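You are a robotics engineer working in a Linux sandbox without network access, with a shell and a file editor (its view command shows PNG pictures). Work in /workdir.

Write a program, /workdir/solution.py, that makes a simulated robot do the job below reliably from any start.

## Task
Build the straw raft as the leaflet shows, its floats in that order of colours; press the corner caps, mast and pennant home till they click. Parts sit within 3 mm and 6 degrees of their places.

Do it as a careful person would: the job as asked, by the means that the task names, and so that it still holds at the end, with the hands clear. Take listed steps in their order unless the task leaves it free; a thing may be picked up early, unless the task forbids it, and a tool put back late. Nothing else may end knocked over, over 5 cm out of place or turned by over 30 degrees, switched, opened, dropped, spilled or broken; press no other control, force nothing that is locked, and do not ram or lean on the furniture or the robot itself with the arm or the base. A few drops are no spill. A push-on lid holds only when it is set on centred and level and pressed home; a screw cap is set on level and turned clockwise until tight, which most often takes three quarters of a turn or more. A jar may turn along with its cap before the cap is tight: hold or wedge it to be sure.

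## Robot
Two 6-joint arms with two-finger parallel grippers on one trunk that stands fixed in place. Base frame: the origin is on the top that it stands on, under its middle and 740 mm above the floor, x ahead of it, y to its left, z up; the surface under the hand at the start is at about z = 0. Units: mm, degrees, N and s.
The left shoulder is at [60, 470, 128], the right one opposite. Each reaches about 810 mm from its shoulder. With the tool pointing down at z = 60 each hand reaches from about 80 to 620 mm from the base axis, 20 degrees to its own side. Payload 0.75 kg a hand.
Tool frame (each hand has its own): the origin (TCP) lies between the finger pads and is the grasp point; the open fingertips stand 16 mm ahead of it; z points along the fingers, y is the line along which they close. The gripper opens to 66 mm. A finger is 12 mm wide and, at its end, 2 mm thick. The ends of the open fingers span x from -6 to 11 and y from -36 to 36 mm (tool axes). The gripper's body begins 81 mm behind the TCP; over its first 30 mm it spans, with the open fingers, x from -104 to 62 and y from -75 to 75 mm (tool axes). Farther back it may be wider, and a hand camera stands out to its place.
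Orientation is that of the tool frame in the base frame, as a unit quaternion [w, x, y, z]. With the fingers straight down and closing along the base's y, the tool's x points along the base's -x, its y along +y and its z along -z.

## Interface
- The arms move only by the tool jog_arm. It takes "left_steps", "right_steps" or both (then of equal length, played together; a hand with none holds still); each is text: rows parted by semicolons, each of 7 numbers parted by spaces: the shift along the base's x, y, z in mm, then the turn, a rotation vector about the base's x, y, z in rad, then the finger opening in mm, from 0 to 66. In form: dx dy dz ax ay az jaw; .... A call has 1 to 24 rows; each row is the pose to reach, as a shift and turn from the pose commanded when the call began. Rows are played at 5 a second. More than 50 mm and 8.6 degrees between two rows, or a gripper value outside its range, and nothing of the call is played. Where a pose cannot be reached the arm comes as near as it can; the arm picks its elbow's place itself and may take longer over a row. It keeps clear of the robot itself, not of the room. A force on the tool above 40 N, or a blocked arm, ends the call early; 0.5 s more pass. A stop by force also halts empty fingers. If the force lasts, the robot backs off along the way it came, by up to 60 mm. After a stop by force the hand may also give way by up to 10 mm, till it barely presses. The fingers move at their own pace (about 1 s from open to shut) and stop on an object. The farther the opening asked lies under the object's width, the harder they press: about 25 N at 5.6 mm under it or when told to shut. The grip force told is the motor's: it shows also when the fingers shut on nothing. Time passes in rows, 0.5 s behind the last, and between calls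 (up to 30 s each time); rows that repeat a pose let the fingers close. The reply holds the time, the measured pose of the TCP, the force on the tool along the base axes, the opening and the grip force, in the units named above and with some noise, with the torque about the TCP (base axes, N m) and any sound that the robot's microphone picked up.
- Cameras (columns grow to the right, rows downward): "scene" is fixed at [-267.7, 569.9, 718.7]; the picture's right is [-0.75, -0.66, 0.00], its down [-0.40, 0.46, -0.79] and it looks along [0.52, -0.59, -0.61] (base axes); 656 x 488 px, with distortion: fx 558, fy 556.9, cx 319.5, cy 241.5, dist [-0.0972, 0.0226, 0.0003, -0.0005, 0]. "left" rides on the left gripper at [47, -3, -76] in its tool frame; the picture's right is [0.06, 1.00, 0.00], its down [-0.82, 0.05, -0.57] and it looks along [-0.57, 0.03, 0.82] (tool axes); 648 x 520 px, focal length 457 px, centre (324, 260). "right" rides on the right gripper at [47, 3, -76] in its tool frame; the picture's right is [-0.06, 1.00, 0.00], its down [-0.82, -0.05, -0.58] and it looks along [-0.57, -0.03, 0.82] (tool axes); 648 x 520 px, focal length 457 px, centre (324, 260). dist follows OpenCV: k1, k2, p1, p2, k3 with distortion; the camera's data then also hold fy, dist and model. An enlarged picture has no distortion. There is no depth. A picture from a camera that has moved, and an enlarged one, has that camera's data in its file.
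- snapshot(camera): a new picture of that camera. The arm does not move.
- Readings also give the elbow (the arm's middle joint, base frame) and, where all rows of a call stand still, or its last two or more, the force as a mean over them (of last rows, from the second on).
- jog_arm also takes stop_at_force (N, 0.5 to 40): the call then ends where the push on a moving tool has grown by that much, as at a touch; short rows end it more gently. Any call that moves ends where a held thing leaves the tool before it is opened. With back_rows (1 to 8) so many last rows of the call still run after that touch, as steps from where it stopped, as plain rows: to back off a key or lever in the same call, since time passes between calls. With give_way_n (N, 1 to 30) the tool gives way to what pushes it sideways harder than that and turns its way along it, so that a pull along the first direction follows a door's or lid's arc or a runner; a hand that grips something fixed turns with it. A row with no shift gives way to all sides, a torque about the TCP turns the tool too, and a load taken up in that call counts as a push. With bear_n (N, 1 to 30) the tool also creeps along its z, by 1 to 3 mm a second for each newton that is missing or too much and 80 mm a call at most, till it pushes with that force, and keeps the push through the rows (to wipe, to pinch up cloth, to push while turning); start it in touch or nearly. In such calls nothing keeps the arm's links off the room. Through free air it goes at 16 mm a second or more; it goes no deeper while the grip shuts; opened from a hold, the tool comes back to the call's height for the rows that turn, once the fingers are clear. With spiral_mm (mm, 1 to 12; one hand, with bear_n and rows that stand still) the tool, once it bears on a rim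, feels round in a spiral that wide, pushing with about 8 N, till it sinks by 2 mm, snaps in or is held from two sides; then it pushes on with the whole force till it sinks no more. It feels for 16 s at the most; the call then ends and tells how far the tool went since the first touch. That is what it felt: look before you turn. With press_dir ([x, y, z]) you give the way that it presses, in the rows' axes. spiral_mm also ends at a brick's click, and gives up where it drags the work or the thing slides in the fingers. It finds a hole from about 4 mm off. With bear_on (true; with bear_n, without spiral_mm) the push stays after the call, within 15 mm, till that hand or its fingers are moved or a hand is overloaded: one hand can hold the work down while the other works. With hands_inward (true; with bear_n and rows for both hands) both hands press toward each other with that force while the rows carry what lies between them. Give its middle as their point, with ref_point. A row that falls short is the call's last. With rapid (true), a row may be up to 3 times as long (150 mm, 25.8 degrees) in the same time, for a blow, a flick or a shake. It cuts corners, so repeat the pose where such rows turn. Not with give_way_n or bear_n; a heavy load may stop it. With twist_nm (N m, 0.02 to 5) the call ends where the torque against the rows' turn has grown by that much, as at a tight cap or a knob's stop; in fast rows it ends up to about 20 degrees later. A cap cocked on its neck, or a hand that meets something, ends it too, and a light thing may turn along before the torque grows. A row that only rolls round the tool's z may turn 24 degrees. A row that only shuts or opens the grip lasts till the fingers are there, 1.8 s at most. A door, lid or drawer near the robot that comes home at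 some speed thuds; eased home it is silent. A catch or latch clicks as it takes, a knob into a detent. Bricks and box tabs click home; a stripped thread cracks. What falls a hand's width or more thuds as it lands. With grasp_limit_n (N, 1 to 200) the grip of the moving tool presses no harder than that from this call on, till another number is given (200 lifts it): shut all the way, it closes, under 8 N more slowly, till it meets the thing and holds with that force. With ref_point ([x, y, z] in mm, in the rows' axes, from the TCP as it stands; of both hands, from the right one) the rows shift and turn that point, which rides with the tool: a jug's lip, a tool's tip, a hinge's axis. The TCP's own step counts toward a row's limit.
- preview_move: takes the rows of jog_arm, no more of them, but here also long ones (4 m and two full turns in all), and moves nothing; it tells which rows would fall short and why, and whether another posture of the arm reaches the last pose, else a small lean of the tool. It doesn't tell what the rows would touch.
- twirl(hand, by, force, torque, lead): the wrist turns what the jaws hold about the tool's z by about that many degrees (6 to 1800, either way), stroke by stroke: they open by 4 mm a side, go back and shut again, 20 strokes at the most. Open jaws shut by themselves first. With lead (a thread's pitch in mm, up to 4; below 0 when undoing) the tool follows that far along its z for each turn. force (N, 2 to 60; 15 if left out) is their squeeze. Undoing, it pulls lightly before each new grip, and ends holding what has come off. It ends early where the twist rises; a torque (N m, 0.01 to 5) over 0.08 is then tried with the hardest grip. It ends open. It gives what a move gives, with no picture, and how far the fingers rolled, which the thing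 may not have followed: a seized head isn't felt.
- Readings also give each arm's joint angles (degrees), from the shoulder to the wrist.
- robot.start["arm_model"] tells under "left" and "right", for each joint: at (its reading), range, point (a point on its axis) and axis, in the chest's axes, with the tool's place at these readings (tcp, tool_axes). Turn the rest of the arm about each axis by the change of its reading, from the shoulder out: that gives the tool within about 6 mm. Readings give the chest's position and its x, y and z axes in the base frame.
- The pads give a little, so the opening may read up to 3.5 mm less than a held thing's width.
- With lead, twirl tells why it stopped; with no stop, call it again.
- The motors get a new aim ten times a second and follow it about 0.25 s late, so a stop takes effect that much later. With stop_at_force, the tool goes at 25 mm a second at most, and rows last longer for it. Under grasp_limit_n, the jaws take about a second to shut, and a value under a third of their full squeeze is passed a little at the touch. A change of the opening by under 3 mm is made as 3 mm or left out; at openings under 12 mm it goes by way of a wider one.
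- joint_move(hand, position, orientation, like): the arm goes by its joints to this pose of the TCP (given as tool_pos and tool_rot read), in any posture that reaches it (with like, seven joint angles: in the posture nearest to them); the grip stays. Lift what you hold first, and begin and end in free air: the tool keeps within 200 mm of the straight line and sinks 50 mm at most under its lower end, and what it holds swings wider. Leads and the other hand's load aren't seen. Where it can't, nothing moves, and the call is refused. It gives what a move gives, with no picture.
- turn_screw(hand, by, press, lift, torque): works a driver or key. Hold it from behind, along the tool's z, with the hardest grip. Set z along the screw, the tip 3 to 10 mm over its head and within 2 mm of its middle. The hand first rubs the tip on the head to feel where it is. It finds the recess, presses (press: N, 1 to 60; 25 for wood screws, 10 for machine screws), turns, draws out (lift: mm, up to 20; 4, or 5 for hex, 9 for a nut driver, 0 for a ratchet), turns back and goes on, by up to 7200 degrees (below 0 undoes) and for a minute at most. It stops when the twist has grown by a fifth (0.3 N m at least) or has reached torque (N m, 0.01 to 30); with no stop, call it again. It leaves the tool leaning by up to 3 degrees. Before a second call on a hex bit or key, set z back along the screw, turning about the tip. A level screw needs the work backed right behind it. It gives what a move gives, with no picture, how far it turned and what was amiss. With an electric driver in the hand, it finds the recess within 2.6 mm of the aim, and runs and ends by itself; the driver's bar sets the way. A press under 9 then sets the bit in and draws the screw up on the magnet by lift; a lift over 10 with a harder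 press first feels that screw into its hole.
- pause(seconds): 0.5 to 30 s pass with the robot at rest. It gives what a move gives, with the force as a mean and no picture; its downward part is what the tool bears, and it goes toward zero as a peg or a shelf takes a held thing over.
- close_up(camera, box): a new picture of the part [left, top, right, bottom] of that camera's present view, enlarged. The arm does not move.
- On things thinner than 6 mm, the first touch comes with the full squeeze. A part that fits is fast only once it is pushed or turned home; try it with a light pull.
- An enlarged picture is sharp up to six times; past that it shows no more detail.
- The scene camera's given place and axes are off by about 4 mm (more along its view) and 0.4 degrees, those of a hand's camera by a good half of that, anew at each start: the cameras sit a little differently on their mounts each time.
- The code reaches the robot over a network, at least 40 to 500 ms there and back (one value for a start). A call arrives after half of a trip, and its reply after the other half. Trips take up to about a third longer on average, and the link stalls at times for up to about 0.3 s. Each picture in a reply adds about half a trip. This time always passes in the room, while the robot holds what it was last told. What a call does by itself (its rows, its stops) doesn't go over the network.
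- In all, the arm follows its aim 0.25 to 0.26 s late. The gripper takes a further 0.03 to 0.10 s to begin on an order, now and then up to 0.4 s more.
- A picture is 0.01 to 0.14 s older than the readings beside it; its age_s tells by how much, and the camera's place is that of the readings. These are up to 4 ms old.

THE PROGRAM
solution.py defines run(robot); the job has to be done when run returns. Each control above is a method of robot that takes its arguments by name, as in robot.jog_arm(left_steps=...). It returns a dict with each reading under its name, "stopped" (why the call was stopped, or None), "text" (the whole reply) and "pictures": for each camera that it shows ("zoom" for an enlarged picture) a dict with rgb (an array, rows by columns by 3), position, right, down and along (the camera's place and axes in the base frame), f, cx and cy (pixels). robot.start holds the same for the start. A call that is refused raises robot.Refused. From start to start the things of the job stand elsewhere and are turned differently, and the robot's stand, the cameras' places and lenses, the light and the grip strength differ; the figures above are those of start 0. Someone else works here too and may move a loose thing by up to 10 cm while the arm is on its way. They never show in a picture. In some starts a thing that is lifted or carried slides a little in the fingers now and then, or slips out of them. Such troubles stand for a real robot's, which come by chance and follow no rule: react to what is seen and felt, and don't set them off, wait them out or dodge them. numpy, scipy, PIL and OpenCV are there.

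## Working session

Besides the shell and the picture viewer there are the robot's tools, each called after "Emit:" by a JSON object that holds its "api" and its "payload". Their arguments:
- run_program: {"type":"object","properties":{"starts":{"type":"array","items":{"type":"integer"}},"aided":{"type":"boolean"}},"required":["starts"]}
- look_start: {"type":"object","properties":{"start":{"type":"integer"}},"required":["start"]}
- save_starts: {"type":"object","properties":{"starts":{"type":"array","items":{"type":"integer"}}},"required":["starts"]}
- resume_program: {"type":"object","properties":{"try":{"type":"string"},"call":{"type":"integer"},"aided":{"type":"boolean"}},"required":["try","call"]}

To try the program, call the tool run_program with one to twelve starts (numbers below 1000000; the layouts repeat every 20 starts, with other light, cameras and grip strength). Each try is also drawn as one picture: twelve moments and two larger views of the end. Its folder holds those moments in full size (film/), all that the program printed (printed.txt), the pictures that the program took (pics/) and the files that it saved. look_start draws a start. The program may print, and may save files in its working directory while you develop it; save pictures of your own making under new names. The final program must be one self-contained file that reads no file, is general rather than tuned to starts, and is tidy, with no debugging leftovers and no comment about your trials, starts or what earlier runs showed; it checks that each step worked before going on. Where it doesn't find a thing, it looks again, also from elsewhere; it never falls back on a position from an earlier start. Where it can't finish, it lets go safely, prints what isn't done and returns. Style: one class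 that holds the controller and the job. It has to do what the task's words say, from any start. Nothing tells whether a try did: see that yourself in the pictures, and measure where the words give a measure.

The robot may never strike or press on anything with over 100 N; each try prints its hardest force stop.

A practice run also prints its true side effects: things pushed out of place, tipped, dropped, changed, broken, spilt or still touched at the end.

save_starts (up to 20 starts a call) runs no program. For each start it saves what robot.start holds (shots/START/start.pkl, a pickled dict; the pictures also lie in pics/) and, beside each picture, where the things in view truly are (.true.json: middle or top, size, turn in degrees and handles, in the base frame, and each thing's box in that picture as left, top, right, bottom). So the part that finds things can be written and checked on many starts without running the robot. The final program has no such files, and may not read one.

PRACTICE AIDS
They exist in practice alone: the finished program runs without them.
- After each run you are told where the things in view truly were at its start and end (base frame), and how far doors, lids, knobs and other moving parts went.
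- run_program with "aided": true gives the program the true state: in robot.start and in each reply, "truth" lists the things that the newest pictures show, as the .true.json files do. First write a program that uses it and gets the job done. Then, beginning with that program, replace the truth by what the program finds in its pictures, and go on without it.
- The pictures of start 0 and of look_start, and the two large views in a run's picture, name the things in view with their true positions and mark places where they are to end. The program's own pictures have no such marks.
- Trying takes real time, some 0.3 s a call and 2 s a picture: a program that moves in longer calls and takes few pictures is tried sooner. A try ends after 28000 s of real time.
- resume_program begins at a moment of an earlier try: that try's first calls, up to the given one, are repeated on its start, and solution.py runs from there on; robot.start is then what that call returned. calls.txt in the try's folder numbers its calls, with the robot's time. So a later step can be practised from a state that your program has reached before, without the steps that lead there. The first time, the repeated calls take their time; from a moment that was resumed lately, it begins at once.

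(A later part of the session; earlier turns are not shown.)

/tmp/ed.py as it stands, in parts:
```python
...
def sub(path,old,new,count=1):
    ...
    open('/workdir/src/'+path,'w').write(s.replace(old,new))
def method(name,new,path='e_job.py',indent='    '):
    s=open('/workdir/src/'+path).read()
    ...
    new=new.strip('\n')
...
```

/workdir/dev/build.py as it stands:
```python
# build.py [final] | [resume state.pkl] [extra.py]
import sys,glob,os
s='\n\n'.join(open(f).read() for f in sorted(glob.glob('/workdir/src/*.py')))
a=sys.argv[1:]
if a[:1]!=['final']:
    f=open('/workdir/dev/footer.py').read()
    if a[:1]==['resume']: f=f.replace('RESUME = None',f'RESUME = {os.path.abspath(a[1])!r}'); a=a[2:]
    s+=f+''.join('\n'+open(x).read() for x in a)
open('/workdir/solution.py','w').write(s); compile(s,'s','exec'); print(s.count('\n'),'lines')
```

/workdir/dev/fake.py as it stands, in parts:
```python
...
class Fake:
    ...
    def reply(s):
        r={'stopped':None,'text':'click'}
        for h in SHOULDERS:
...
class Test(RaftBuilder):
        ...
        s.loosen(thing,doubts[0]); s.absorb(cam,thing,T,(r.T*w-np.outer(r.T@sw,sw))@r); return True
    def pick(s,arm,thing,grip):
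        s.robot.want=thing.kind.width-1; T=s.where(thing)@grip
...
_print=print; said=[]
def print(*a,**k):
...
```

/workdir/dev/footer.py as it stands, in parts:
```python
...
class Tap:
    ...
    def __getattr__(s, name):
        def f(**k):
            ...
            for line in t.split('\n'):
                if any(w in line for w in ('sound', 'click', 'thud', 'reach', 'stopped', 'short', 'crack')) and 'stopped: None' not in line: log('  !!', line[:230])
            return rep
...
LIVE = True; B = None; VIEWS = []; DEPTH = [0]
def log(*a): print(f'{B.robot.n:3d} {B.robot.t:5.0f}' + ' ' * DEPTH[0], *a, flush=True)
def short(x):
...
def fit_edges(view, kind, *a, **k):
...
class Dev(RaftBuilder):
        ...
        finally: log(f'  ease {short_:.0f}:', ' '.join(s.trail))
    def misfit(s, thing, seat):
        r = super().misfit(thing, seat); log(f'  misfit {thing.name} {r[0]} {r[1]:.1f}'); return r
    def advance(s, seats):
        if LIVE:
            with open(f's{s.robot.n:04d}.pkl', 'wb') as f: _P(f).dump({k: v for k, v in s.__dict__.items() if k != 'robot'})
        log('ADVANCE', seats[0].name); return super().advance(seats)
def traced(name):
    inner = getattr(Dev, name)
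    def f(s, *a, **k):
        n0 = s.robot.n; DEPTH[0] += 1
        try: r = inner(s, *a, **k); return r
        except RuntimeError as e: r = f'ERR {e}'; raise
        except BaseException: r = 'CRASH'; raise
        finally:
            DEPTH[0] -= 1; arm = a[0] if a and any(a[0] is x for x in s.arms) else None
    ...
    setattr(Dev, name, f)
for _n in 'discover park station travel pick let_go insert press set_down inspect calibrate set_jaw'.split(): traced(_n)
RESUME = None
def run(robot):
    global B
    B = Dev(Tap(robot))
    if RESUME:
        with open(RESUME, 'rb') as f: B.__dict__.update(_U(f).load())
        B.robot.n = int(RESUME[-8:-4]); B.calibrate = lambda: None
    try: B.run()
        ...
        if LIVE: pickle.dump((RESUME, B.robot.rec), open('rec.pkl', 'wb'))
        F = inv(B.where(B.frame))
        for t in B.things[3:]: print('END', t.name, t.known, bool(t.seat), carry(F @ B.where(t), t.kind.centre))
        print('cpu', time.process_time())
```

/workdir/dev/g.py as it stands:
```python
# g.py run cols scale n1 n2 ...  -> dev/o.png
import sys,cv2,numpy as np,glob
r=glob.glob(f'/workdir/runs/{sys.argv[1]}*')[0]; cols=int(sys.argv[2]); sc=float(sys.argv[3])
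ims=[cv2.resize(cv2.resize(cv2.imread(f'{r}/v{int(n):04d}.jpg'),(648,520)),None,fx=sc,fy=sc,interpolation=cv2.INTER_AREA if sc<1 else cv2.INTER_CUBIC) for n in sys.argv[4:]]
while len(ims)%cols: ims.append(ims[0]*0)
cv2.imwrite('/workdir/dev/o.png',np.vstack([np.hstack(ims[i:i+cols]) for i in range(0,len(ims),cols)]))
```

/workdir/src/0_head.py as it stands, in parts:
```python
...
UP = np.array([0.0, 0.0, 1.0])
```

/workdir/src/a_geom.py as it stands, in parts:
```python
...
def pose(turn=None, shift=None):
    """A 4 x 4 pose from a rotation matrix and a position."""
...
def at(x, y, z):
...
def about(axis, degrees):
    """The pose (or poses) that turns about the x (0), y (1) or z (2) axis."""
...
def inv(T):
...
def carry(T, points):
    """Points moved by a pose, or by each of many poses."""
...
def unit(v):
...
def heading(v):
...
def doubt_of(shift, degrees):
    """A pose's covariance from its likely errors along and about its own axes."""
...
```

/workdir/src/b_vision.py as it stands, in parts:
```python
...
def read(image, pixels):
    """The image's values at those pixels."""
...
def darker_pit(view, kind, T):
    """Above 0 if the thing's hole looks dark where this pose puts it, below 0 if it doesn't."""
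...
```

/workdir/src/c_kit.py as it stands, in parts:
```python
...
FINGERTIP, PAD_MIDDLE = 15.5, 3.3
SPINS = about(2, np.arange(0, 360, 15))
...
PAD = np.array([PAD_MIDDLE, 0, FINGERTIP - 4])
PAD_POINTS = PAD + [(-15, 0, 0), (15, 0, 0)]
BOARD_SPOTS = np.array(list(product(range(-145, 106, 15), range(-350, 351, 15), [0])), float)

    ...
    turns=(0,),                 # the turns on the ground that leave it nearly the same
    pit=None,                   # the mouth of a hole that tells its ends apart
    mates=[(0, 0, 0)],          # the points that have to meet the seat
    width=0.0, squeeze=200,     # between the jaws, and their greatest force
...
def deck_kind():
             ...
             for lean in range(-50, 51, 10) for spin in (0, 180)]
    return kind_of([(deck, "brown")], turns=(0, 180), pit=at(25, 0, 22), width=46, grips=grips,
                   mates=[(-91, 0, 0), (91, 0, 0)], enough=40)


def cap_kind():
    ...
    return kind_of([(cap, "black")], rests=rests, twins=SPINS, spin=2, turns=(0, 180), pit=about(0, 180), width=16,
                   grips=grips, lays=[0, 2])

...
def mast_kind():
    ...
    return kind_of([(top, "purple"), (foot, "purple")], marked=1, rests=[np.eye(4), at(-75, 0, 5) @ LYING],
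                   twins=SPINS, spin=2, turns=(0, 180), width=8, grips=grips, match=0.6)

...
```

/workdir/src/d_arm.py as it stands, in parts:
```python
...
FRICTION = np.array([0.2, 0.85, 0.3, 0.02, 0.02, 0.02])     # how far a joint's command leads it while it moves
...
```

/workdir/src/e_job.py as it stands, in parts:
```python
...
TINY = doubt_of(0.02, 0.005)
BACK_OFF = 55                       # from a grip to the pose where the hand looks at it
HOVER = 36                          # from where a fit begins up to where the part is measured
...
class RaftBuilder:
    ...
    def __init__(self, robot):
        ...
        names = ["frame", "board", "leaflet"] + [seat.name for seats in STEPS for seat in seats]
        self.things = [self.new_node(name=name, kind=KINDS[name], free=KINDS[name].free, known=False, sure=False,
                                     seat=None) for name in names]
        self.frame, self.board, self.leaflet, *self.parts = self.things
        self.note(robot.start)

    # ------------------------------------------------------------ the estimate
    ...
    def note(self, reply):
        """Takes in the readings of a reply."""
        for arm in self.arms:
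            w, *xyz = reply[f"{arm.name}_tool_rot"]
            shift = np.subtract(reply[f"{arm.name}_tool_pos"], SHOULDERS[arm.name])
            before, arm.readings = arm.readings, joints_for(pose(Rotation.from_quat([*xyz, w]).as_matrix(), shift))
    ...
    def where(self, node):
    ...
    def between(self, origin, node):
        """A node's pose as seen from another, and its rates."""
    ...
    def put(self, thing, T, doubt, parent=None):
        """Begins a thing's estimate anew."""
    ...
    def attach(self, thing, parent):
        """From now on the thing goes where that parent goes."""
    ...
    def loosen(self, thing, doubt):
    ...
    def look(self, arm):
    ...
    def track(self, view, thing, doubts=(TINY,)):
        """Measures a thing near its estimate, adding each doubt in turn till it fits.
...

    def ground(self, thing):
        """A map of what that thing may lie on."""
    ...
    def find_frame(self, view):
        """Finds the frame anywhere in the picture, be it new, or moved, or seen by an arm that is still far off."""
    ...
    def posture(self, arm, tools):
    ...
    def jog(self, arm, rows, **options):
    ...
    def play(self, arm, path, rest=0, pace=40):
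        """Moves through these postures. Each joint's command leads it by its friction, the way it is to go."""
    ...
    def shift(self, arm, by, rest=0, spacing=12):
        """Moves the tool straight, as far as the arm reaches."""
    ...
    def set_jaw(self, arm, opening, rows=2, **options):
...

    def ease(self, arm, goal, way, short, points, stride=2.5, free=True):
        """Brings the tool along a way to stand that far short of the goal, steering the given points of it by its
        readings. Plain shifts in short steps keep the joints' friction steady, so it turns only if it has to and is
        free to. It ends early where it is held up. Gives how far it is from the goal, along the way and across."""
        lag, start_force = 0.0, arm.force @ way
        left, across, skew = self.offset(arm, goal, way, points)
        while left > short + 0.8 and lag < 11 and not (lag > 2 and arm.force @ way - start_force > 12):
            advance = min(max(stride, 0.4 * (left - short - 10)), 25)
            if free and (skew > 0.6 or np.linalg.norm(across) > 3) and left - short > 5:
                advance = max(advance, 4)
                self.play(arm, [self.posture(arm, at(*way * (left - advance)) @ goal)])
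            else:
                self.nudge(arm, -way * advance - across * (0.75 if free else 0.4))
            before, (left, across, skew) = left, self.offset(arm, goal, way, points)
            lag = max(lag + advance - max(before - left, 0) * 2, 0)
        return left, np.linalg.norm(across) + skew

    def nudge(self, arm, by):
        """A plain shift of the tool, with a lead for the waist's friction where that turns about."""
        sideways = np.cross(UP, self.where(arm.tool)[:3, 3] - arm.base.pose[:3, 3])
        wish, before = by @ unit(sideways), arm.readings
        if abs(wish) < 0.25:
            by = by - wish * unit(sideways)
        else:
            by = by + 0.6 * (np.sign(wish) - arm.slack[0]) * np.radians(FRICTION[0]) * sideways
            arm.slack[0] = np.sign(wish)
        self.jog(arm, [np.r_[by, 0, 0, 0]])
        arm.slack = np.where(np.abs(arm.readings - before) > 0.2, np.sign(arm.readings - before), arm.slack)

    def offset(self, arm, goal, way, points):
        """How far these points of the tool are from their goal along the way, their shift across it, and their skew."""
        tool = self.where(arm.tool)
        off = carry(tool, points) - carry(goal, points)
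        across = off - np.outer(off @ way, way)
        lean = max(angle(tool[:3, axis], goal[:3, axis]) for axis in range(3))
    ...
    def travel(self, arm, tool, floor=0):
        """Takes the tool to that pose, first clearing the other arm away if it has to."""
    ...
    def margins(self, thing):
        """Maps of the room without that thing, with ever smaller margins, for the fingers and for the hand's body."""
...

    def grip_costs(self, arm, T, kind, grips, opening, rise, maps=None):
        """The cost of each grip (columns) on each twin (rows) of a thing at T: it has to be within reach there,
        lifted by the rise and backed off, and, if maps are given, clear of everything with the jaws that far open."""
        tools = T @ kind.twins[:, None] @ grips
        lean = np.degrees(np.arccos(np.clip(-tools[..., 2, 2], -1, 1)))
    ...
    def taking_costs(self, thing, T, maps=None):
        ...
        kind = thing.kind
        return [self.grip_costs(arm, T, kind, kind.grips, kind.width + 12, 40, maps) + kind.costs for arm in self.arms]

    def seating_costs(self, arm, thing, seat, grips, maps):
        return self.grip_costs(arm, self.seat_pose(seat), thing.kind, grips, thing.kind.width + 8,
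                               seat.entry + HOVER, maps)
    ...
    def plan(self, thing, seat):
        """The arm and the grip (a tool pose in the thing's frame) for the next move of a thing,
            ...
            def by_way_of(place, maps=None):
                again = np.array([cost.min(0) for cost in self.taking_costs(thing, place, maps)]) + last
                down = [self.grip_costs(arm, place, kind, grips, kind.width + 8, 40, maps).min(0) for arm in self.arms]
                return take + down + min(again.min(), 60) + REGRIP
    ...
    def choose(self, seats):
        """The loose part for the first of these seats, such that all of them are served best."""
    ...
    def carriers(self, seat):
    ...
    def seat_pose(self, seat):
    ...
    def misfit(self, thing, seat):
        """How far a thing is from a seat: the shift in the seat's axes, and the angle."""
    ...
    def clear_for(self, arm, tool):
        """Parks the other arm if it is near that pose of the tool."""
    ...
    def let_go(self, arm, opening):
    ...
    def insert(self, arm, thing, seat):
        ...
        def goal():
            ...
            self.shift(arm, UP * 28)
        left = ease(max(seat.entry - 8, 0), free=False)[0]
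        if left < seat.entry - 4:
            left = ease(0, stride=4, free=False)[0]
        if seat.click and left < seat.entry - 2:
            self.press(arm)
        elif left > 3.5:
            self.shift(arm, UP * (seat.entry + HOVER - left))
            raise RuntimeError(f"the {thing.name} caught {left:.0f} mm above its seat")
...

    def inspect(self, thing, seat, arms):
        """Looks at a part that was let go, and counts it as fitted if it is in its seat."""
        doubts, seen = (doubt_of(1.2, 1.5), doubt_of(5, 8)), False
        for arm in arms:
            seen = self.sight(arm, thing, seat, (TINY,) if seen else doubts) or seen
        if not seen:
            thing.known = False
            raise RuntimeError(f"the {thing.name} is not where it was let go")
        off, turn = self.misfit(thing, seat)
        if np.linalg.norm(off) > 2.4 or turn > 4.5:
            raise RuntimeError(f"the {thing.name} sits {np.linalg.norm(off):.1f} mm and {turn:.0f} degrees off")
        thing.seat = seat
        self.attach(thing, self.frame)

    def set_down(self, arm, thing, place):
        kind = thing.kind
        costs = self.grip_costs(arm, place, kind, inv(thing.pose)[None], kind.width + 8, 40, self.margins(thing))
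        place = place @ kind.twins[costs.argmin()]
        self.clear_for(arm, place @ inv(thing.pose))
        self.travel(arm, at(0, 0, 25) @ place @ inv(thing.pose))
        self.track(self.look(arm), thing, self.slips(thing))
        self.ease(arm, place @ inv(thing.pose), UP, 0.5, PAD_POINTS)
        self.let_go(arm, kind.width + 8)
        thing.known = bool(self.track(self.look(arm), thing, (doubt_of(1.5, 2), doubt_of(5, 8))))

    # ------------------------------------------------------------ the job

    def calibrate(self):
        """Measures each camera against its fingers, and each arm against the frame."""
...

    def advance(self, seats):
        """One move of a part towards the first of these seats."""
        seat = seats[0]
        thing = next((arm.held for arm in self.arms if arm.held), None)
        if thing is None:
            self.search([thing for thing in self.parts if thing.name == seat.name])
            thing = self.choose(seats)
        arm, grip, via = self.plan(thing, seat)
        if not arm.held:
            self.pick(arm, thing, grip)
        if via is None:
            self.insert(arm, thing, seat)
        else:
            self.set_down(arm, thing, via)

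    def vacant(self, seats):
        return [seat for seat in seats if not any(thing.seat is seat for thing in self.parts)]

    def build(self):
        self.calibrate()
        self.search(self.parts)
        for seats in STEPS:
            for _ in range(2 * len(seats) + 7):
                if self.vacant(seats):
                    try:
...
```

```bash
cd /workdir && cat > /tmp/e1.py <<'EOF'
exec(open('/workdir/dev/ed.py').read())
E='e_job.py'
sub(E,'''known=False, sure=False,
                                     seat=None) for name in names]''','''known=False, sure=False,
                                     seat=None, clicked=False, pushed=0) for name in names]''')
sub(E,'''        self.note(robot.start)
''','''        self.fitting = None
        self.note(robot.start)
''')
sub(E,'''        """Takes in the readings of a reply."""
''','''        """Takes in the readings of a reply."""
        if self.fitting and any(sound in str(reply.get("heard")) for sound in ("snap", "click")):
            self.fitting.clicked = True
''')
method('ease','''
    def ease(self, arm, goal, way, short, points, stride=2.5, free=True):
        """Brings the tool along a way to stand that far short of the goal, steering the given points of it by its
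        readings. Plain shifts in short steps keep the joints' friction steady, so it turns only if it has to and is
        free to. It ends early where it is held up. Gives how far it is from the goal, along the way and across."""
        lag, start_force = 0.0, arm.force @ way
        left, across, skew = self.offset(arm, goal, way, points)
        for _ in range(40):
            if left < short + 0.8 or lag > 11 or lag > 2 and arm.force @ way - start_force > 12:
                break
            advance, astray = min(max(stride, 0.4 * (left - short - 10)), 25), np.linalg.norm(across)
            if free and left - short > 6 and (skew > 0.9 or left - short > 12 and (skew > 0.6 or astray > 3)):
                advance = max(advance, 4)
                self.play(arm, [self.posture(arm, at(*way * (left - advance)) @ goal)])
            else:
                advance *= 0.5 if free and astray > 2 else 1
                self.nudge(arm, -way * advance - across * (0.75 if free else 0.4) * min(1, 2.5 / (astray + 0.01)))
            before, (left, across, skew) = left, self.offset(arm, goal, way, points)
            lag = max(lag + advance - max(before - left, 0) * 2, 0)
        return left, np.linalg.norm(across) + skew
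''')
method('nudge','''
    def nudge(self, arm, by):
        """A plain shift of the tool, with a lead for the waist's friction where that turns about."""
        tool, before = self.where(arm.tool), arm.q
        sideways = np.cross(UP, tool[:3, 3] - arm.base.pose[:3, 3])
        wish, waist = by @ unit(sideways), arm.slack[0]
        if abs(wish) < 0.25:
            by = by - wish * unit(sideways)
        else:
            by = by + 0.6 * (np.sign(wish) - waist) * np.radians(FRICTION[0]) * sideways
            waist = np.sign(wish)
        asked = self.posture(arm, at(*by) @ tool) - before
        self.jog(arm, [np.r_[by, 0, 0, 0]])
        gone = arm.q - before
        arm.slack = np.where(np.abs(gone) > 0.2, np.sign(gone), np.clip(arm.slack + asked / FRICTION, -1, 1))
        arm.slack[0] = np.sign(gone[0]) if abs(gone[0]) > 0.2 else waist
''')
# grips by twins instead of kind
sub(E,'def grip_costs(self, arm, T, kind, grips,','def grip_costs(self, arm, T, twins, grips,')
sub(E,'tools = T @ kind.twins[:, None] @ grips','tools = T @ twins[:, None] @ grips')
sub(E,'''        return [self.grip_costs(arm, T, kind, kind.grips, kind.width + 12, 40, maps) + kind.costs for arm in self.arms]''',
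'''        return [self.grip_costs(arm, T, kind.twins, kind.grips, kind.width + 12, 40, maps) + kind.costs
                for arm in self.arms]''')
sub(E,'self.seat_pose(seat), thing.kind, grips,','self.seat_pose(seat), thing.kind.twins, grips,')
sub(E,'''down = [self.grip_costs(arm, place, kind, grips, kind.width + 8, 40, maps).min(0) for arm in self.arms]''',
'''down = [self.grip_costs(arm, place, kind.twins, grips, kind.width + 8, 40, maps).min(0)
                        for arm in self.arms]''')
sub(E,'''self.grip_costs(arm, place, kind, inv(thing.pose)[None], kind.width + 8, 40, self.margins(thing))''',
'''self.grip_costs(arm, place, kind.twins, inv(thing.pose)[None], kind.width + 8, 40, self.margins(thing))''')
method('pick','''
    def approach(self, arm, thing, grip, opening):
        """Looks at a thing from close by and brings the tool to a pose on it. True if it got there."""
        kind = thing.kind
        for _ in range(3):
            planned = self.where(thing)
            self.clear_for(arm, planned @ grip)
            self.travel(arm, planned @ grip @ at(0, 0, -BACK_OFF))
            view = self.look(arm)
            if not self.track(view, thing, (doubt_of(0.8, 0.8), doubt_of(4, 6))):
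                thing.known = False
                raise RuntimeError(f"the {thing.name} is no longer where it was")
            if opening and self.is_reversed(view, thing):
                self.put(thing, thing.pose @ kind.flip, doubt_of(1.5, 2), thing.parent)
                raise RuntimeError(f"the {thing.name} lies the other way round")
            if np.abs(carry(self.where(thing), kind.probes) - carry(planned, kind.probes)).max() < 10:
                break
        goal, arm.jaw = self.where(thing) @ grip, opening
        left, miss = self.ease(arm, goal, -goal[:3, 2], 0, PAD_POINTS)
        return left < 3.5 and miss < 3.5

    def pick(self, arm, thing, grip):
        kind = thing.kind
        if self.approach(arm, thing, grip, kind.width + 12):
            self.set_jaw(arm, 0, 4, grasp_limit_n=kind.squeeze)
        if not -4.5 < arm.width - kind.width < 2.5:
            self.let_go(arm, kind.width + 12)
            self.loosen(thing, doubt_of(3, 4))
            raise RuntimeError(f"the {thing.name} was not gripped")
        arm.held = thing
        self.attach(thing, arm.tool)
        self.loosen(thing, doubt_of(0.4, 1))
        thing.pose[1, 3] -= carry(thing.pose, carry(grip, PAD))[1]
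        self.shift(arm, UP * 40)
''')
sub(E,'''    def ground(self, thing):''','''    def is_reversed(self, view, thing):
        """Whether the picture fits a thing better with its ends swapped."""
        kind, camera = thing.kind, view.arm.camera
        if kind.flip is None:
            return False
        T, hiders = self.between(camera, thing)[0], self.hiders(self.where(camera), [thing])
        fits = [fit_edges(view, kind, T @ turn, doubt_of(0.3, 0.5), hiders) for turn in (np.eye(4), kind.flip)]
        now, flipped = (fit.worth + darker_pit(view, kind, fit.pose) if fit else 0 for fit in fits)
        return flipped > now + 0.02

    def ground(self, thing):''')
method('sight','''
    def sight_raft(self, view):
        """Measures the raft by its frame, bars and deck; it may have slid a little, or been moved far."""
        marks = [thing for thing in self.parts if thing.seat and thing.name in ("bar", "deck")] + [self.frame]
        for mm, degrees in ((0.6, 0.3), (6, 4), (40, 10)):
            self.loosen(self.frame, doubt_of((mm, mm, 0.05), (0.03, 0.03, degrees)))
            seen = [self.track(view, mark) for mark in marks] if mm < 40 else [self.find_frame(view)]
            if any(seen) or False not in seen or view.arm.held:
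                return

    def sight(self, arm, thing, seat, doubts):
        """One hand's picture of a part and of the raft that it goes on. True if it shows the part."""
        view = self.look(arm)
        self.sight_raft(view)
        for carrier in self.carriers(seat):
            if carrier is not self.frame:
                self.track(view, carrier, (doubt_of(0.2, 0.15), doubt_of(1.5, 2)))
        return self.track(view, thing, doubts)
''')
sub(E,'''        left = ease(max(seat.entry - 8, 0), free=False)[0]
        if left < seat.entry - 4:
            left = ease(0, stride=4, free=False)[0]
        if seat.click and left < seat.entry - 2:
            self.press(arm)
        elif left > 3.5:
''','''        self.fitting = thing
        left = ease(max(seat.entry - 8, 0), free=False)[0]
        if left < seat.entry - 4:
            left = ease(1 if seat.click else 0, stride=4, free=False)[0]
        self.loosen(self.frame, SHOVED)
        if seat.click and left < seat.entry - 4:
            self.press(arm, left + 4)
        elif left > 3.5:
''')
method('press','''
    def press(self, arm, give):
        """Pushes straight down, ever harder, till the part clicks or the tool has sunk that far; then eases off."""
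        start, pushed, sunk = self.where(arm.tool)[2, 3], 0.0, 0.0
        while not self.fitting.clicked and arm.force[2] < HARDEST and pushed < 70 and sunk < give:
            stride = np.clip((HARDEST + 2 - arm.force[2]) / 2.5, 2, 6)
            self.jog(arm, [(0, 0, -stride, 0, 0, 0)])
            pushed, sunk = pushed + stride, start - self.where(arm.tool)[2, 3]
        self.jog(arm, np.outer([0.5, 1], (0, 0, max(pushed - sunk, 0), 0, 0, 0)))

    def push_home(self, thing, seat):
        """Presses a part that stands loosely in its seat home with the shut fingertips."""
        pushes, maps = at(0, 0, thing.kind.cloud[:, 2].max()) @ PUSHES, self.margins(thing)
        costs = np.array([self.grip_costs(arm, self.where(thing), SPINS, pushes, 0, 30, maps) for arm in self.arms])
        side, spin, number = np.unravel_index(costs.argmin(), costs.shape)
        arm, self.fitting = self.arms[side], thing
        if self.approach(arm, thing, SPINS[spin] @ pushes[number], 0):
            self.press(arm, seat.entry)
            thing.pushed += 1
        self.loosen(self.frame, SHOVED)
        self.let_go(arm, 0)
        self.inspect(thing, seat, [arm])
''')
method('inspect','''
    def inspect(self, thing, seat, arms):
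        """Looks at a part that was let go, and counts it as fitted if it is in its seat and has clicked if it must."""
        doubts, seen, self.fitting = (doubt_of(1.2, 1.5), doubt_of(5, 8)), False, None
        for arm in arms:
            seen = self.sight(arm, thing, seat, (TINY,) if seen else doubts) or seen
        if thing.clicked:
            place = inv(self.where(self.frame)) @ self.seat_pose(seat)
            turn = heading((inv(self.seat_pose(seat)) @ self.where(thing))[:3, 0])
            self.put(thing, place @ about(2, turn), doubt_of(0.4, 1), self.frame)
        elif not seen:
            thing.known = False
            raise RuntimeError(f"the {thing.name} is not where it was let go")
        elif seat.click and thing.pushed < 2:
            raise RuntimeError(f"the {thing.name} has not clicked")
        else:
            off, turn = self.misfit(thing, seat)
            if np.linalg.norm(off) > 2.4 or turn > 4.5:
                thing.pushed = 0
                raise RuntimeError(f"the {thing.name} sits {np.linalg.norm(off):.1f} mm and {turn:.0f} degrees off")
        thing.seat = seat
        self.attach(thing, self.frame)

    def stands_in(self, thing, seat):
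        """Whether a part has begun to go into a seat where it has to click."""
        off, turn = self.misfit(thing, seat)
        return seat.click and np.hypot(*off[:2]) < 5 and off[2] < seat.entry - 3 and turn < (12 if thing.kind.spin else 5)
''')
method('advance','''
    def advance(self, seats):
        """One move of a part towards the first of these seats."""
        seat = seats[0]
        spare = [thing for thing in self.parts if thing.name == seat.name and not thing.seat]
        holder = next((arm for arm in self.arms if arm.held), None)
        for thing in spare:
            if thing.clicked:
                if holder:
                    self.let_go(holder, thing.kind.width + 8)
                return self.inspect(thing, seat, [])
            if thing.known and not holder and self.stands_in(thing, seat):
                return self.push_home(thing, seat)
        if not holder:
            self.search(spare)
        thing = holder.held if holder else self.choose(seats)
        arm, grip, via = self.plan(thing, seat)
        if not holder:
            self.pick(arm, thing, grip)
        if via is None:
            self.insert(arm, thing, seat)
        else:
            self.set_down(arm, thing, via)
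''')
sub(E,'''BACK_OFF = 55 ''','''SHOVED = doubt_of((2, 2, 0.05), (0.03, 0.03, 1))    # how far the raft may slide as a part goes in
HARDEST = 33                        # the force reading at which a press ends
BACK_OFF = 55 ''')
K='c_kit.py'
sub(K,'''    pit=None,                   # the mouth of a hole that tells its ends apart
''','''    flip=None,                  # the turn that swaps its unlike ends
    pit=None,                   # the mouth of a hole that tells its ends apart
''')
sub(K,'turns=(0, 180), pit=at(25, 0, 22), width=46, grips=grips,','turns=(0, 180), flip=about(2, 180), pit=at(25, 0, 22), width=46, grips=grips,')
sub(K,'''                   grips=grips, lays=[0, 2])''','''                   flip=rests[1], grips=grips, lays=[0, 2])''')
sub(K,'turns=(0, 180), width=8, grips=grips, match=0.6)','turns=(0, 180), flip=at(0, 0, 150) @ about(0, 180), width=8, grips=grips,\n                   match=0.6)')
sub(K,'''BOARD_SPOTS =''','''PUSHES = np.array([about(1, 180 + lean) @ at(4 * np.sign(lean) - PAD_MIDDLE, 0, -FINGERTIP)
                   for lean in range(-40, 41, 10)])     # the shut fingertips on a top, flat or on their lower corner
BOARD_SPOTS =''')
s=open('/workdir/dev/footer.py').read()
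s=s.replace("('sound', 'click',","('heard',").replace("'discover park station travel pick let_go insert press set_down inspect calibrate set_jaw'","'discover park station travel pick let_go insert press push_home set_down calibrate'")
s=s.replace("""    def misfit(s, thing, seat):
        r = super().misfit(thing, seat); log(f'  misfit {thing.name} {r[0]} {r[1]:.1f}'); return r
""","""    def misfit(s, thing, seat):
        r = super().misfit(thing, seat)
        if np.linalg.norm(r[0]) < 15: log(f'  misfit {thing.name} {r[0]} {r[1]:.1f}')
        return r
    def press(s, arm, give):
        n = len(s.robot.rec); super().press(arm, give)
        log('  press', *[f"{r[arm.name + '_tool_pos'][2]:.1f}F{r[arm.name + '_force'][2]:.0f}" for _, _, r in s.robot.rec[n - 1:] if r])
    def is_reversed(s, view, thing):
        if thing.kind.flip is not None:
            T, h = s.between(view.arm.camera, thing)[0], s.hiders(s.where(view.arm.camera), [thing])
            fs = [fit_edges(view, thing.kind, T @ t, doubt_of(0.3, 0.5), h) for t in (np.eye(4), thing.kind.flip)]
            log('  ends', thing.name, *[f and f'{f.worth:.2f}{darker_pit(view, thing.kind, f.pose):+.2f}' for f in fs])
        return super().is_reversed(view, thing)
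""").replace(" insert press push_home"," insert push_home")
s=s.replace("B.robot.n = int(RESUME[-8:-4]); B.calibrate = lambda: None","B.robot.n = int(RESUME[-8:-4]); B.calibrate = lambda: None; B.note(robot.start)\n        for t in B.things: vars(t).update({'clicked': False, 'pushed': 0, **vars(t)})")
s=s.replace("""        F = inv(B.where(B.frame))
        for t in B.things[3:]: print('END', t.name, t.known, bool(t.seat), carry(F @ B.where(t), t.kind.centre))
        print('cpu', time.process_time())""","""        print(' ' * 3000); print('cpu', round(time.process_time()), *SAID, sep='|')""")
s=s.replace("RESUME = None","RESUME = None\nSAID = []; _print = print\ndef print(*a, **k):\n    if len(a) == 1 and a[0][:1].isalpha(): SAID.append(f'{B.robot.n} ' + a[0].replace('Trying again: ', ''))\n    _print(*a, **k)")
open('/workdir/dev/footer.py','w').write(s)
s=open('/workdir/dev/fake.py').read()
s=s.replace("r={'stopped':None,'text':'click'}","r={'stopped':None,'text':''}").replace("    def pick(s,arm","    def is_reversed(s,*a): return False\n    def press(s,*a): s.fitting.clicked=True\n    def pick(s,arm")
open('/workdir/dev/fake.py','w').write(s)
EOF
python3 /tmp/e1.py && python3 dev/fake.py 7 && python3 dev/build.py resume runs/015_start27/s0851.pkl; sed -n 849,853p runs/015_start27/calls.txt | cut -c1-100
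```

```text
== 7: cpu 16 robot 864 calls 676 pics 102 
1861 lines
849 1208.0 s jog_arm
850 1208.4 s snapshot
851 1209.1 s snapshot
852 1214.6 s jog_arm
853 1215.0 s snapshot
```

Emit:
{"api": "resume_program", "payload": {"try": "runs/015_start27", "call": 851}}

```text
start 27: the program crashed; ended at 1210 s after 0 calls; force stops 0; side effects: none; picture: runs/016_start27/film.png
truly, at the start (base frame, mm): red float middle [295.0, 250.0, 23.0], turned -90.0 degrees; yellow float middle [381.0, 250.0, 23.0], turned -90.0 degrees; blue float middle [252.0, 250.0, 23.0], turned -90.0 degrees; blue float middle [424.0, 250.0, 23.0], turned -90.0 degrees; yellow float middle [467.0, 250.0, 23.0], turned -90.0 degrees; red float middle [338.0, 250.0, 23.0], turned -90.0 degrees; green clamp bar middle [385.0, -155.0, 27.0], turned -90.0 degrees; green clamp bar middle [385.0, -205.0, 27.0], turned -90.0 degrees; brown deck middle [385.0, -268.0, 28.0], turned 0.0 degrees; orange life ring middle [124.0, -36.0, 6.0], turned -42.0 degrees; striped sail middle [435.0, -330.0, 54.0], turned 0.0 degrees; black corner cap middle [349.0, 129.0, 18.0], turned -176.0 degrees; black corner cap middle [196.0, -31.0, 9.0], turned -118.0 degrees; black corner cap middle [182.0, 194.0, 9.0], turned -123.0 degrees; black corner cap middle [254.0, -158.0, 18.0], turned 86.0 degrees; purple mast middle [340.0, -335.0, 84.0], turned -90.0 degrees
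truly, at the end (base frame, mm): red float middle [312.0, 1.0, 23.0], turned -90.0 degrees; yellow float middle [338.0, 1.0, 23.0], turned -90.0 degrees; blue float middle [364.0, 0.0, 23.0], turned -90.0 degrees; blue float middle [390.0, 1.0, 23.0], turned -90.0 degrees; yellow float middle [416.0, 0.0, 23.0], turned 90.0 degrees; red float middle [442.0, 0.0, 23.0], turned -90.0 degrees; green clamp bar middle [377.0, 91.0, 40.0], turned -90.0 degrees; green clamp bar middle [375.0, -91.0, 40.0], turned -90.0 degrees; brown deck middle [386.0, -268.0, 28.0], turned 0.0 degrees; orange life ring middle [124.0, -36.0, 6.0], turned -42.0 degrees; striped sail middle [436.0, -330.0, 54.0], turned 0.0 degrees; black corner cap middle [464.0, 90.0, 47.0], turned -158.0 degrees; black corner cap middle [463.0, -92.0, 47.0], turned -159.0 degrees; black corner cap middle [290.0, 91.0, 47.0], turned -87.0 degrees; black corner cap middle [289.0, -91.0, 47.0], turned 81.0 degrees; purple mast middle [341.0, -335.0, 84.0], turned -90.0 degrees
                                                                                                                                                                                                                                                                                                                                                                                                                                                                                                                                                                                                                                                                                                                                                                                                                                                                                                                                                                                                                                                                                                                                                                                                                                                                                                                                                                                                 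                                                                                                                                                                                                                                                                                                   
cpu|3
Traceback (most recent call last):
  File "solution.py", line 1857, in run
    try: B.run()
         ~~~~~^^
  File "solution.py", line 1732, in run
    self.build()
    ~~~~~~~~~~^^
  File "solution.py", line 1724, in build
    self.advance(self.vacant(seats))
    ~~~~~~~~~~~~^^^^^^^^^^^^^^^^^^^^
  File "solution.py", line 1828, in advance
    with open(f's{s.robot.n:04d}.pkl', 'wb') as f: _P(f).dump({k: v for k, v in s.__dict__.items() if k != 'robot'})
                                                   ~~~~~~~~~~^^^^^^^^^^^^^^^^^^^^^^^^^^^^^^^^^^^^^^^^^^^^^^^^^^^^^^^
AttributeError: Can't get local object 'run.<locals>.<lambda>'
```

```bash
cd /workdir && sed -i 's/B.calibrate = lambda: None; B.note/Dev.calibrate = lambda s: None; B.note/' dev/footer.py && sed -i "s/print(' ' \* 3000); print('cpu'/print('cpu'/" dev/footer.py && python3 - <<'EOF'
s=open('/workdir/dev/footer.py').read()
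# keep the reply short: the log goes to its own file, only the troubles are printed
s=s.replace("def log(*a): print(f'{B.robot.n:3d} {B.robot.t:5.0f}' + ' ' * DEPTH[0], *a, flush=True)","LOG = open('log.txt', 'w')\ndef log(*a): _print(f'{B.robot.n:3d} {B.robot.t:5.0f}' + ' ' * DEPTH[0], *a, flush=True, file=LOG)")
i=s.index("def print(*a, **k):"); j=s.index("def run(robot):")
s=s[:i]+"def print(*a, **k): log('SAID', *a); _print(B.robot.n, *[x.replace('Trying again: ', '') for x in a], end=' | ')\n"+s[j:]
s=s.replace("print('cpu', round(time.process_time()), *SAID, sep='|')","_print('cpu', round(time.process_time()))")
open('/workdir/dev/footer.py','w').write(s)
EOF
tail -22 dev/footer.py; python3 dev/build.py resume runs/015_start27/s0851.pkl
```

```text
            DEPTH[0] -= 1; arm = a[0] if a and any(a[0] is x for x in s.arms) else None
            extra = f' tcp{s.where(arm.tool)[:3, 3].round().astype(int)} lean{angle(s.where(arm.tool)[:3, 2], -UP):.0f} w{arm.width:.1f} f{arm.force.round().astype(int)}' if arm else ''
            if name == 'discover':
                if r is True: T = s.where(a[1]); log(f'FOUND {a[1].name} {carry(T, a[1].kind.centre)} x{T[:3, 0]} z{T[:3, 2]}')
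            else: log(f'{name}<{n0}', *[short(x) for x in a if short(x)], ('-> ' + str(r)) if isinstance(r, (str, bool)) else '', extra)
    setattr(Dev, name, f)
for _n in 'discover park station travel pick let_go insert push_home set_down calibrate'.split(): traced(_n)
RESUME = None
SAID = []; _print = print
def print(*a, **k): log('SAID', *a); _print(B.robot.n, *[x.replace('Trying again: ', '') for x in a], end=' | ')
def run(robot):
    global B
    B = Dev(Tap(robot))
    if RESUME:
        with open(RESUME, 'rb') as f: B.__dict__.update(_U(f).load())
        B.robot.n = int(RESUME[-8:-4]); Dev.calibrate = lambda s: None; B.note(robot.start)
        for t in B.things: vars(t).update({'clicked': False, 'pushed': 0, **vars(t)})
    try: B.run()
    finally:
        flush_views()
        if LIVE: pickle.dump((RESUME, B.robot.rec), open('rec.pkl', 'wb'))
        _print('cpu', round(time.process_time()))
1860 lines
```

Emit:
{"api": "resume_program", "payload": {"try": "runs/015_start27", "call": 851}}

```text
start 27: the program ran to its end; ended at 1962 s after 577 calls; force stops 0; side effects: raft sail is still touched; picture: runs/017_start27/film.png
truly, at the start (base frame, mm): red float middle [295.0, 250.0, 23.0], turned -90.0 degrees; yellow float middle [381.0, 250.0, 23.0], turned -90.0 degrees; blue float middle [252.0, 250.0, 23.0], turned -90.0 degrees; blue float middle [424.0, 250.0, 23.0], turned -90.0 degrees; yellow float middle [467.0, 250.0, 23.0], turned -90.0 degrees; red float middle [338.0, 250.0, 23.0], turned -90.0 degrees; green clamp bar middle [385.0, -155.0, 27.0], turned -90.0 degrees; green clamp bar middle [385.0, -205.0, 27.0], turned -90.0 degrees; brown deck middle [385.0, -268.0, 28.0], turned 0.0 degrees; orange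 life ring middle [124.0, -36.0, 6.0], turned -42.0 degrees; striped sail middle [435.0, -330.0, 54.0], turned 0.0 degrees; black corner cap middle [349.0, 129.0, 18.0], turned -176.0 degrees; black corner cap middle [196.0, -31.0, 9.0], turned -118.0 degrees; black corner cap middle [182.0, 194.0, 9.0], turned -123.0 degrees; black corner cap middle [254.0, -158.0, 18.0], turned 86.0 degrees; purple mast middle [340.0, -335.0, 84.0], turned -90.0 degrees
truly, at the end (base frame, mm): red float middle [309.0, -16.0, 23.0], turned -91.0 degrees; yellow float middle [335.0, -17.0, 23.0], turned -91.0 degrees; blue float middle [361.0, -17.0, 23.0], turned -91.0 degrees; yellow float middle [413.0, -19.0, 23.0], turned 89.0 degrees; red float middle [439.0, -19.0, 23.0], turned -91.0 degrees; green clamp bar middle [376.0, 72.0, 40.0], turned -91.0 degrees; green clamp bar middle [372.0, -110.0, 40.0], turned -91.0 degrees; brown deck middle [375.0, -19.0, 49.0], turned -91.0 degrees; orange life ring middle [375.0, 26.0, 49.0], turned -73.0 degrees; striped sail middle [206.0, -407.0, 223.0], turned 45.0 degrees; black corner cap middle [463.0, 70.0, 47.0], turned -159.0 degrees; black corner cap middle [458.0, -112.0, 47.0], turned -160.0 degrees; black corner cap middle [289.0, 74.0, 47.0], turned -88.0 degrees; black corner cap middle [284.0, -108.0, 47.0], turned 80.0 degrees; purple mast middle [374.0, -44.0, 119.0], turned -30.0 degrees; pink pennant middle [251.0, -254.0, 21.0], turned -90.0 degrees
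853 the deck lies the other way round. | 1084 the sail caught 4 mm above its seat. | 1122 the sail sits 4.2 mm and 7 degrees off. | 1179 the sail caught 4 mm above its seat. | 1211 the sail caught 4 mm above its seat. | 1249 the sail sits 4.1 mm and 2 degrees off. | 1300 the sail caught 4 mm above its seat. | 1335 the sail sits 4.5 mm and 6 degrees off. | 1394 the sail caught 4 mm above its seat. | 1426 the sail caught 4 mm above its seat. | 1426 Stopped: the sail would not go in. | 1428 Not done: sail, pennant. | cpu 20
```

```bash
cd /workdir && cat > dev/l.sh <<'EOF'
# l.sh RUN from to [pattern of extra lines]: compact log
awk -v a=$2 -v b=$3 '$1>=a && $1<=b' /workdir/runs/$1*/log.txt | if [ -n "$4" ]; then grep -v "station<\|park<\|travel<\|let_go<" | awk -v p="$4" '!/ see / || $0~p'; else grep -v " see \|station<\|park<\|travel<\|let_go<"; fi | sed 's/  */ /g; s/^ //' | cut -d' ' -f1,3- | cut -c1-${W:-175}
EOF
chmod +x dev/l.sh; dev/l.sh 017 851 1125 "see .* (mast|sail)"
```

```text
851 ADVANCE deck
853 ends deck 0.30+0.00 0.35+0.00
853 pick<851 right deck -> ERR the deck lies the other way round tcp[ 292 -266 76] lean51 w66.0 f[ 3 6 -2]
853 SAID Trying again: the deck lies the other way round.
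853 ADVANCE deck
855 ends deck 0.35+0.00 0.26+0.00
866 ease 0: 52/4.1 37/2.1 31/0.4 22/1.0 17/0.7 14/0.8 11/0.4 9/0.5 7/0.7 4/0.5 1/1.0 -2/0.8
868 pick<853 right deck tcp[ 337 -268 76] lean50 w45.0 f[ 1 -1 -8]
880 ease 0: 9/1.6s1.1 7/0.7 5/0.9 4/0.4 1/1.5 2/1.7 2/1.7 1/1.5F9 2/1.7F11 2/1.7F11
884 set_down<868 right deck tcp[166 129 40] lean50 w66.0 f[ 4 13 -6]
884 ADVANCE deck
888 ends deck 0.39+0.20 0.39-0.20
899 ease 0: 65/5.4s1.0 38/2.6s0.6 28/1.4 20/0.3 17/1.2 15/0.5 12/0.5 10/0.6 7/0.4 5/0.4 2/0.8 -0/0.7F9
901 pick<884 left deck tcp[136 216 58] lean19 w45.0 f[ 1 -1 -7]
909 ease 28: 33/6.5s1.9 32/4.4s1.9 29/3.4s2.1 27/1.1s2.1
910 MISS r910 frame n637 m0.40
919 ease 15: 27/0.9s2.0 24/0.3 24/0.3 23/0.7 19/0.9 19/0.8 18/1.1 17/0.1 18/1.1 15/0.6
926 ease 4: 15/0.6 14/0.9 14/1.1 12/1.1 11/1.3s0.8 9/0.5s0.8 5/0.5s0.7 4/0.2s0.8
928 ease 0: 4/0.2s0.8 1/0.2s0.9 0/1.8s1.3F9
932 MISS r932 frame n642 m0.42
933 misfit deck [1. 0.1 0.3] 0.6
933 insert<901 left deck deck tcp[379 28 100] lean21 w66.0 f[ 3 -3 2]
933 ADVANCE ring
946 ease 0: 60/2.2s2.1 38/1.1 30/0.9 21/1.2 17/0.1 14/0.6 11/0.6 8/0.2 6/0.8 2/0.9 1/0.3 -1/0.6
948 pick<933 left ring tcp[133 -37 53] lean0 w37.8 f[ 0 -2 -7]
950 MISS r950 frame n640 m0.44
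959 ease 32: 53/1.7s1.2 46/7.0 41/2.9 41/2.3 41/0.9 41/1.4 37/0.8 33/0.2 32/0.4
960 MISS r960 frame n637 m0.39
967 ease 19: 32/0.6 29/0.5 27/0.6 24/1.1 23/0.5 22/0.5 20/0.7 17/1.3
972 ease 8: 17/1.3 14/1.6 14/0.9 12/0.6 9/0.7 6/0.8
974 ease 0: 6/0.8 2/0.6 0/0.6
978 MISS r978 frame n634 m0.38
979 misfit ring [-0. -0.4 0.6] 0.4
979 insert<948 left ring ring tcp[380 36 113] lean2 w65.7 f[-2 3 -1]
979 ADVANCE mast
982 see r982 mast n133 m0.82 d[-4.6 0.7 -2. ][-0.2 -1.6 0. ] sd1.4>[0.5 0.1 0.2][0.2 0.6 0. ]
982 ends mast 0.54+0.00 0.41+0.00
993 ease 0: 65/3.2s1.7 43/2.1 36/1.8 26/1.2 20/1.4 16/0.2 13/0.2 11/0.3 8/0.3 5/0.9 3/0.6 -1/1.0
995 pick<979 right mast tcp[ 345 -334 109] lean35 w6.8 f[ 1 0 -8]
999 see l999 mast n137 m0.78 d[ 2.4 -0.7 -0.4][-0.4 -0.2 0. ] sd2.1>[0.7 0.1 0.1][0.1 0.7 0. ]
1000 MISS r1000 mast n97 m0.46
1004 ease 32: 36/5.8s1.6 35/3.4s1.6 34/3.1s1.7 33/0.7s1.7 32/0.2s1.7
1005 see l1005 mast n137 m0.77 d[-1.3 0.7 0.3][-0.1 -1.1 0. ] sd1.0>[0.7 0.1 0.1][0.1 0.6 0. ]
1016 ease 19: 32/1.0s2.7 32/3.2 28/1.0 28/0.2 28/0.6 26/0.4 26/0.5 24/0.8 25/0.6s0.8 23/1.4s1.0 21/0.6s0.9 18/0.3s0.9
1021 ease 8: 18/0.3s0.9 17/0.3s0.9 15/0.6s1.0 13/1.0s1.1 11/0.6s1.1 9/0.6s1.0
1026 ease 1: 9/0.6s1.0 5/0.5s1.0 2/1.0s1.3 2/2.1s1.7F10 2/3.4s2.1F12 2/5.0s2.9F15
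1028 !! heard: snap
1029 press 93.2F15 92.7F18 91.8F23 91.7F10
1033 see l1033 mast n138 m0.77 d[ 5.8 -0.2 0. ][-2.2 1.2 -0. ] sd2.4>[1.1 0.2 0.2][0.2 1.2 0. ]
1034 see r1034 mast n121 m0.81 d[-6. -0.1 1.1][ 0.8 -5. -0. ] sd1.2>[0.3 0.1 0.2][0.1 0.2 0. ]
1034 insert<995 right mast mast tcp[356 -58 131] lean39 w66.0 f[2 2 1]
1034 ADVANCE sail
1036 see r1036 sail n178 m0.77 d[ 0.2 0.2 -0.2][-0.3 0. 0.5] sd1.5>[0.5 0.3 0.4][0.2 0.2 0.2]
1046 ease 0: 57/0.7 43/6.5 32/0.2 23/0.5 17/1.2 14/0.8 11/1.2 9/0.9 6/1.3 3/1.4 -1/1.4
1048 pick<1034 right sail tcp[ 434 -327 143] lean40 w12.4 f[ 0 -1 -7]
1052 see l1052 mast n146 m0.80 d[0.3 0.5 0.3][-0.2 -0.1 0. ] sd1.4>[0.5 0.3 0.5][0.2 0.3 0. ]
1052 see l1052 sail n320 m0.77 d[ 1. -0.3 0.5][ 0.3 0.6 -8.1] sd1.8>[0.6 0.3 0.2][0.2 0.2 0.2]
1053 see r1053 sail n156 m0.72 d[-0.4 -0.3 -0.3][-0.1 0.1 -0.2] sd0.7>[0.2 0.1 0.1][0.1 0.1 0.1]
1058 ease 134: 142/3.4s7.4 142/4.8 141/1.3 139/1.2 138/0.6 134/0.3
1059 see l1059 mast n146 m0.83 d[ 0.2 -0.4 0.1][ 0.2 -0.1 -0. ] sd0.6>[0.5 0.3 0.5][0.2 0.3 0. ]
1059 see l1059 sail n301 m0.78 d[-0.1 0. 0.4][-0.1 0.1 0.1] sd0.8>[0.5 0.1 0.1][0.2 0.3 0.2]
1065 ease 121: 134/0.7 132/0.7 130/0.6 129/0.7 128/0.7 124/0.5 121/0.4
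1070 ease 110: 121/0.4 119/0.1 118/0.8 114/0.8 112/0.7 110/0.5
1083 ease 0: 110/0.5 84/1.6 65/1.0 46/0.9s0.9 33/2.0s1.0 24/2.1s1.1 19/0.7s0.9 15/0.1s1.0 11/0.3s1.0 7/1.7s1.1 4/0.9s1.1 4/3.0s1.8F10 4/3.8s2.3F12 4/4.5s2.8F15
1084 insert<1048 right sail sail -> ERR the sail caught 4 mm above its seat tcp[377 -34 307] lean42 w12.4 f[ -9 -10 -7]
1084 SAID Trying again: the sail caught 4 mm above its seat.
1084 ADVANCE sail
1086 see l1086 mast n146 m0.82 d[-0.6 0.7 0. ][-0.2 -0.3 -0. ] sd0.6>[0.5 0.3 0.5][0.2 0.3 0. ]
1086 see l1086 sail n302 m0.77 d[-1.1 0.6 -0.3][0.8 2. 0.5] sd1.6>[0.5 0.2 0.1][0.2 0.3 0.2]
1087 see r1087 sail n157 m0.70 d[-0. -0.1 0.1][-0. 0.1 -0.1] sd0.5>[0.2 0.1 0.1][0.1 0.1 0.1]
1088 ease 134: 153/0.9s1.4 154/0.4F8
1089 see l1089 mast n146 m0.84 d[-0. 0. 0.][ 0.1 -0.1 -0. ] sd0.6>[0.5 0.3 0.5][0.2 0.2 0. ]
1089 see l1089 sail n282 m0.83 d[-0.1 0. -0.1][-0. -0. 0.1] sd0.8>[0.4 0.1 0.1][0.1 0.2 0.2]
1098 ease 121: 154/0.2F8 143/2.4 142/1.3 138/1.0 138/1.1 135/0.5 131/0.8 127/1.1 123/1.1 121/1.2
1104 ease 110: 121/1.2 120/1.3 117/1.1 117/0.9 116/1.3 113/0.7 108/0.3
1117 ease 0: 108/0.3 83/1.1 63/1.1 49/0.8 35/1.6s0.8 25/1.3s0.9 19/0.5s0.9 15/0.8s0.9 10/0.7s0.9 5/1.1s0.9 3/1.6s1.1F8 3/3.6s1.8F12 3/4.0s2.5F13 3/4.9s2.9F14
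1121 see l1121 mast n54 m0.66 d[ 0.2 -0.3 -0.1][0.2 0.1 0. ] sd0.6>[0.6 0.3 0.5][0.2 0.3 0. ]
1121 see l1121 sail n333 m0.80 d[-0.9 0.2 0.8][ 1.7 1.9 -4.8] sd1.7>[0.9 0.4 0.7][0.2 0.4 0.2]
1122 see r1122 mast n33 m1.00 d[-0.1 -0.2 -0.2][0. 0. 0.] sd0.7>[0.6 0.2 0.1][0.1 0.2 0. ]
1122 see r1122 sail n223 m0.74 d[-0.7 -0.3 -0.6][ 0.1 -0. -0.1] sd0.9>[0.3 0.1 0.1][0.1 0.2 0.1]
1122 misfit sail [ 1.4 -0.7 3.9] 6.7
1122 insert<1084 right sail sail -> ERR the sail sits 4.2 mm and 7 degrees off tcp[360 -73 188] lean43 w66.0 f[-3 -2 -2]
1122 SAID Trying again: the sail sits 4.2 mm and 7 degrees off.
1122 ADVANCE sail
1122 misfit sail [ 1.4 -0.7 3.9] 6.7
1124 see r1124 sail n176 m0.73 d[-0.1 0.1 -0.2][ 0.1 0.2 -0. ] sd1.1>[0.5 0.3 0.4][0.2 0.2 0.1]
```

```bash
cd /workdir && python3 dev/g.py 017 2 1 1059 1121 1034 1000
```

```text
(no output)
```

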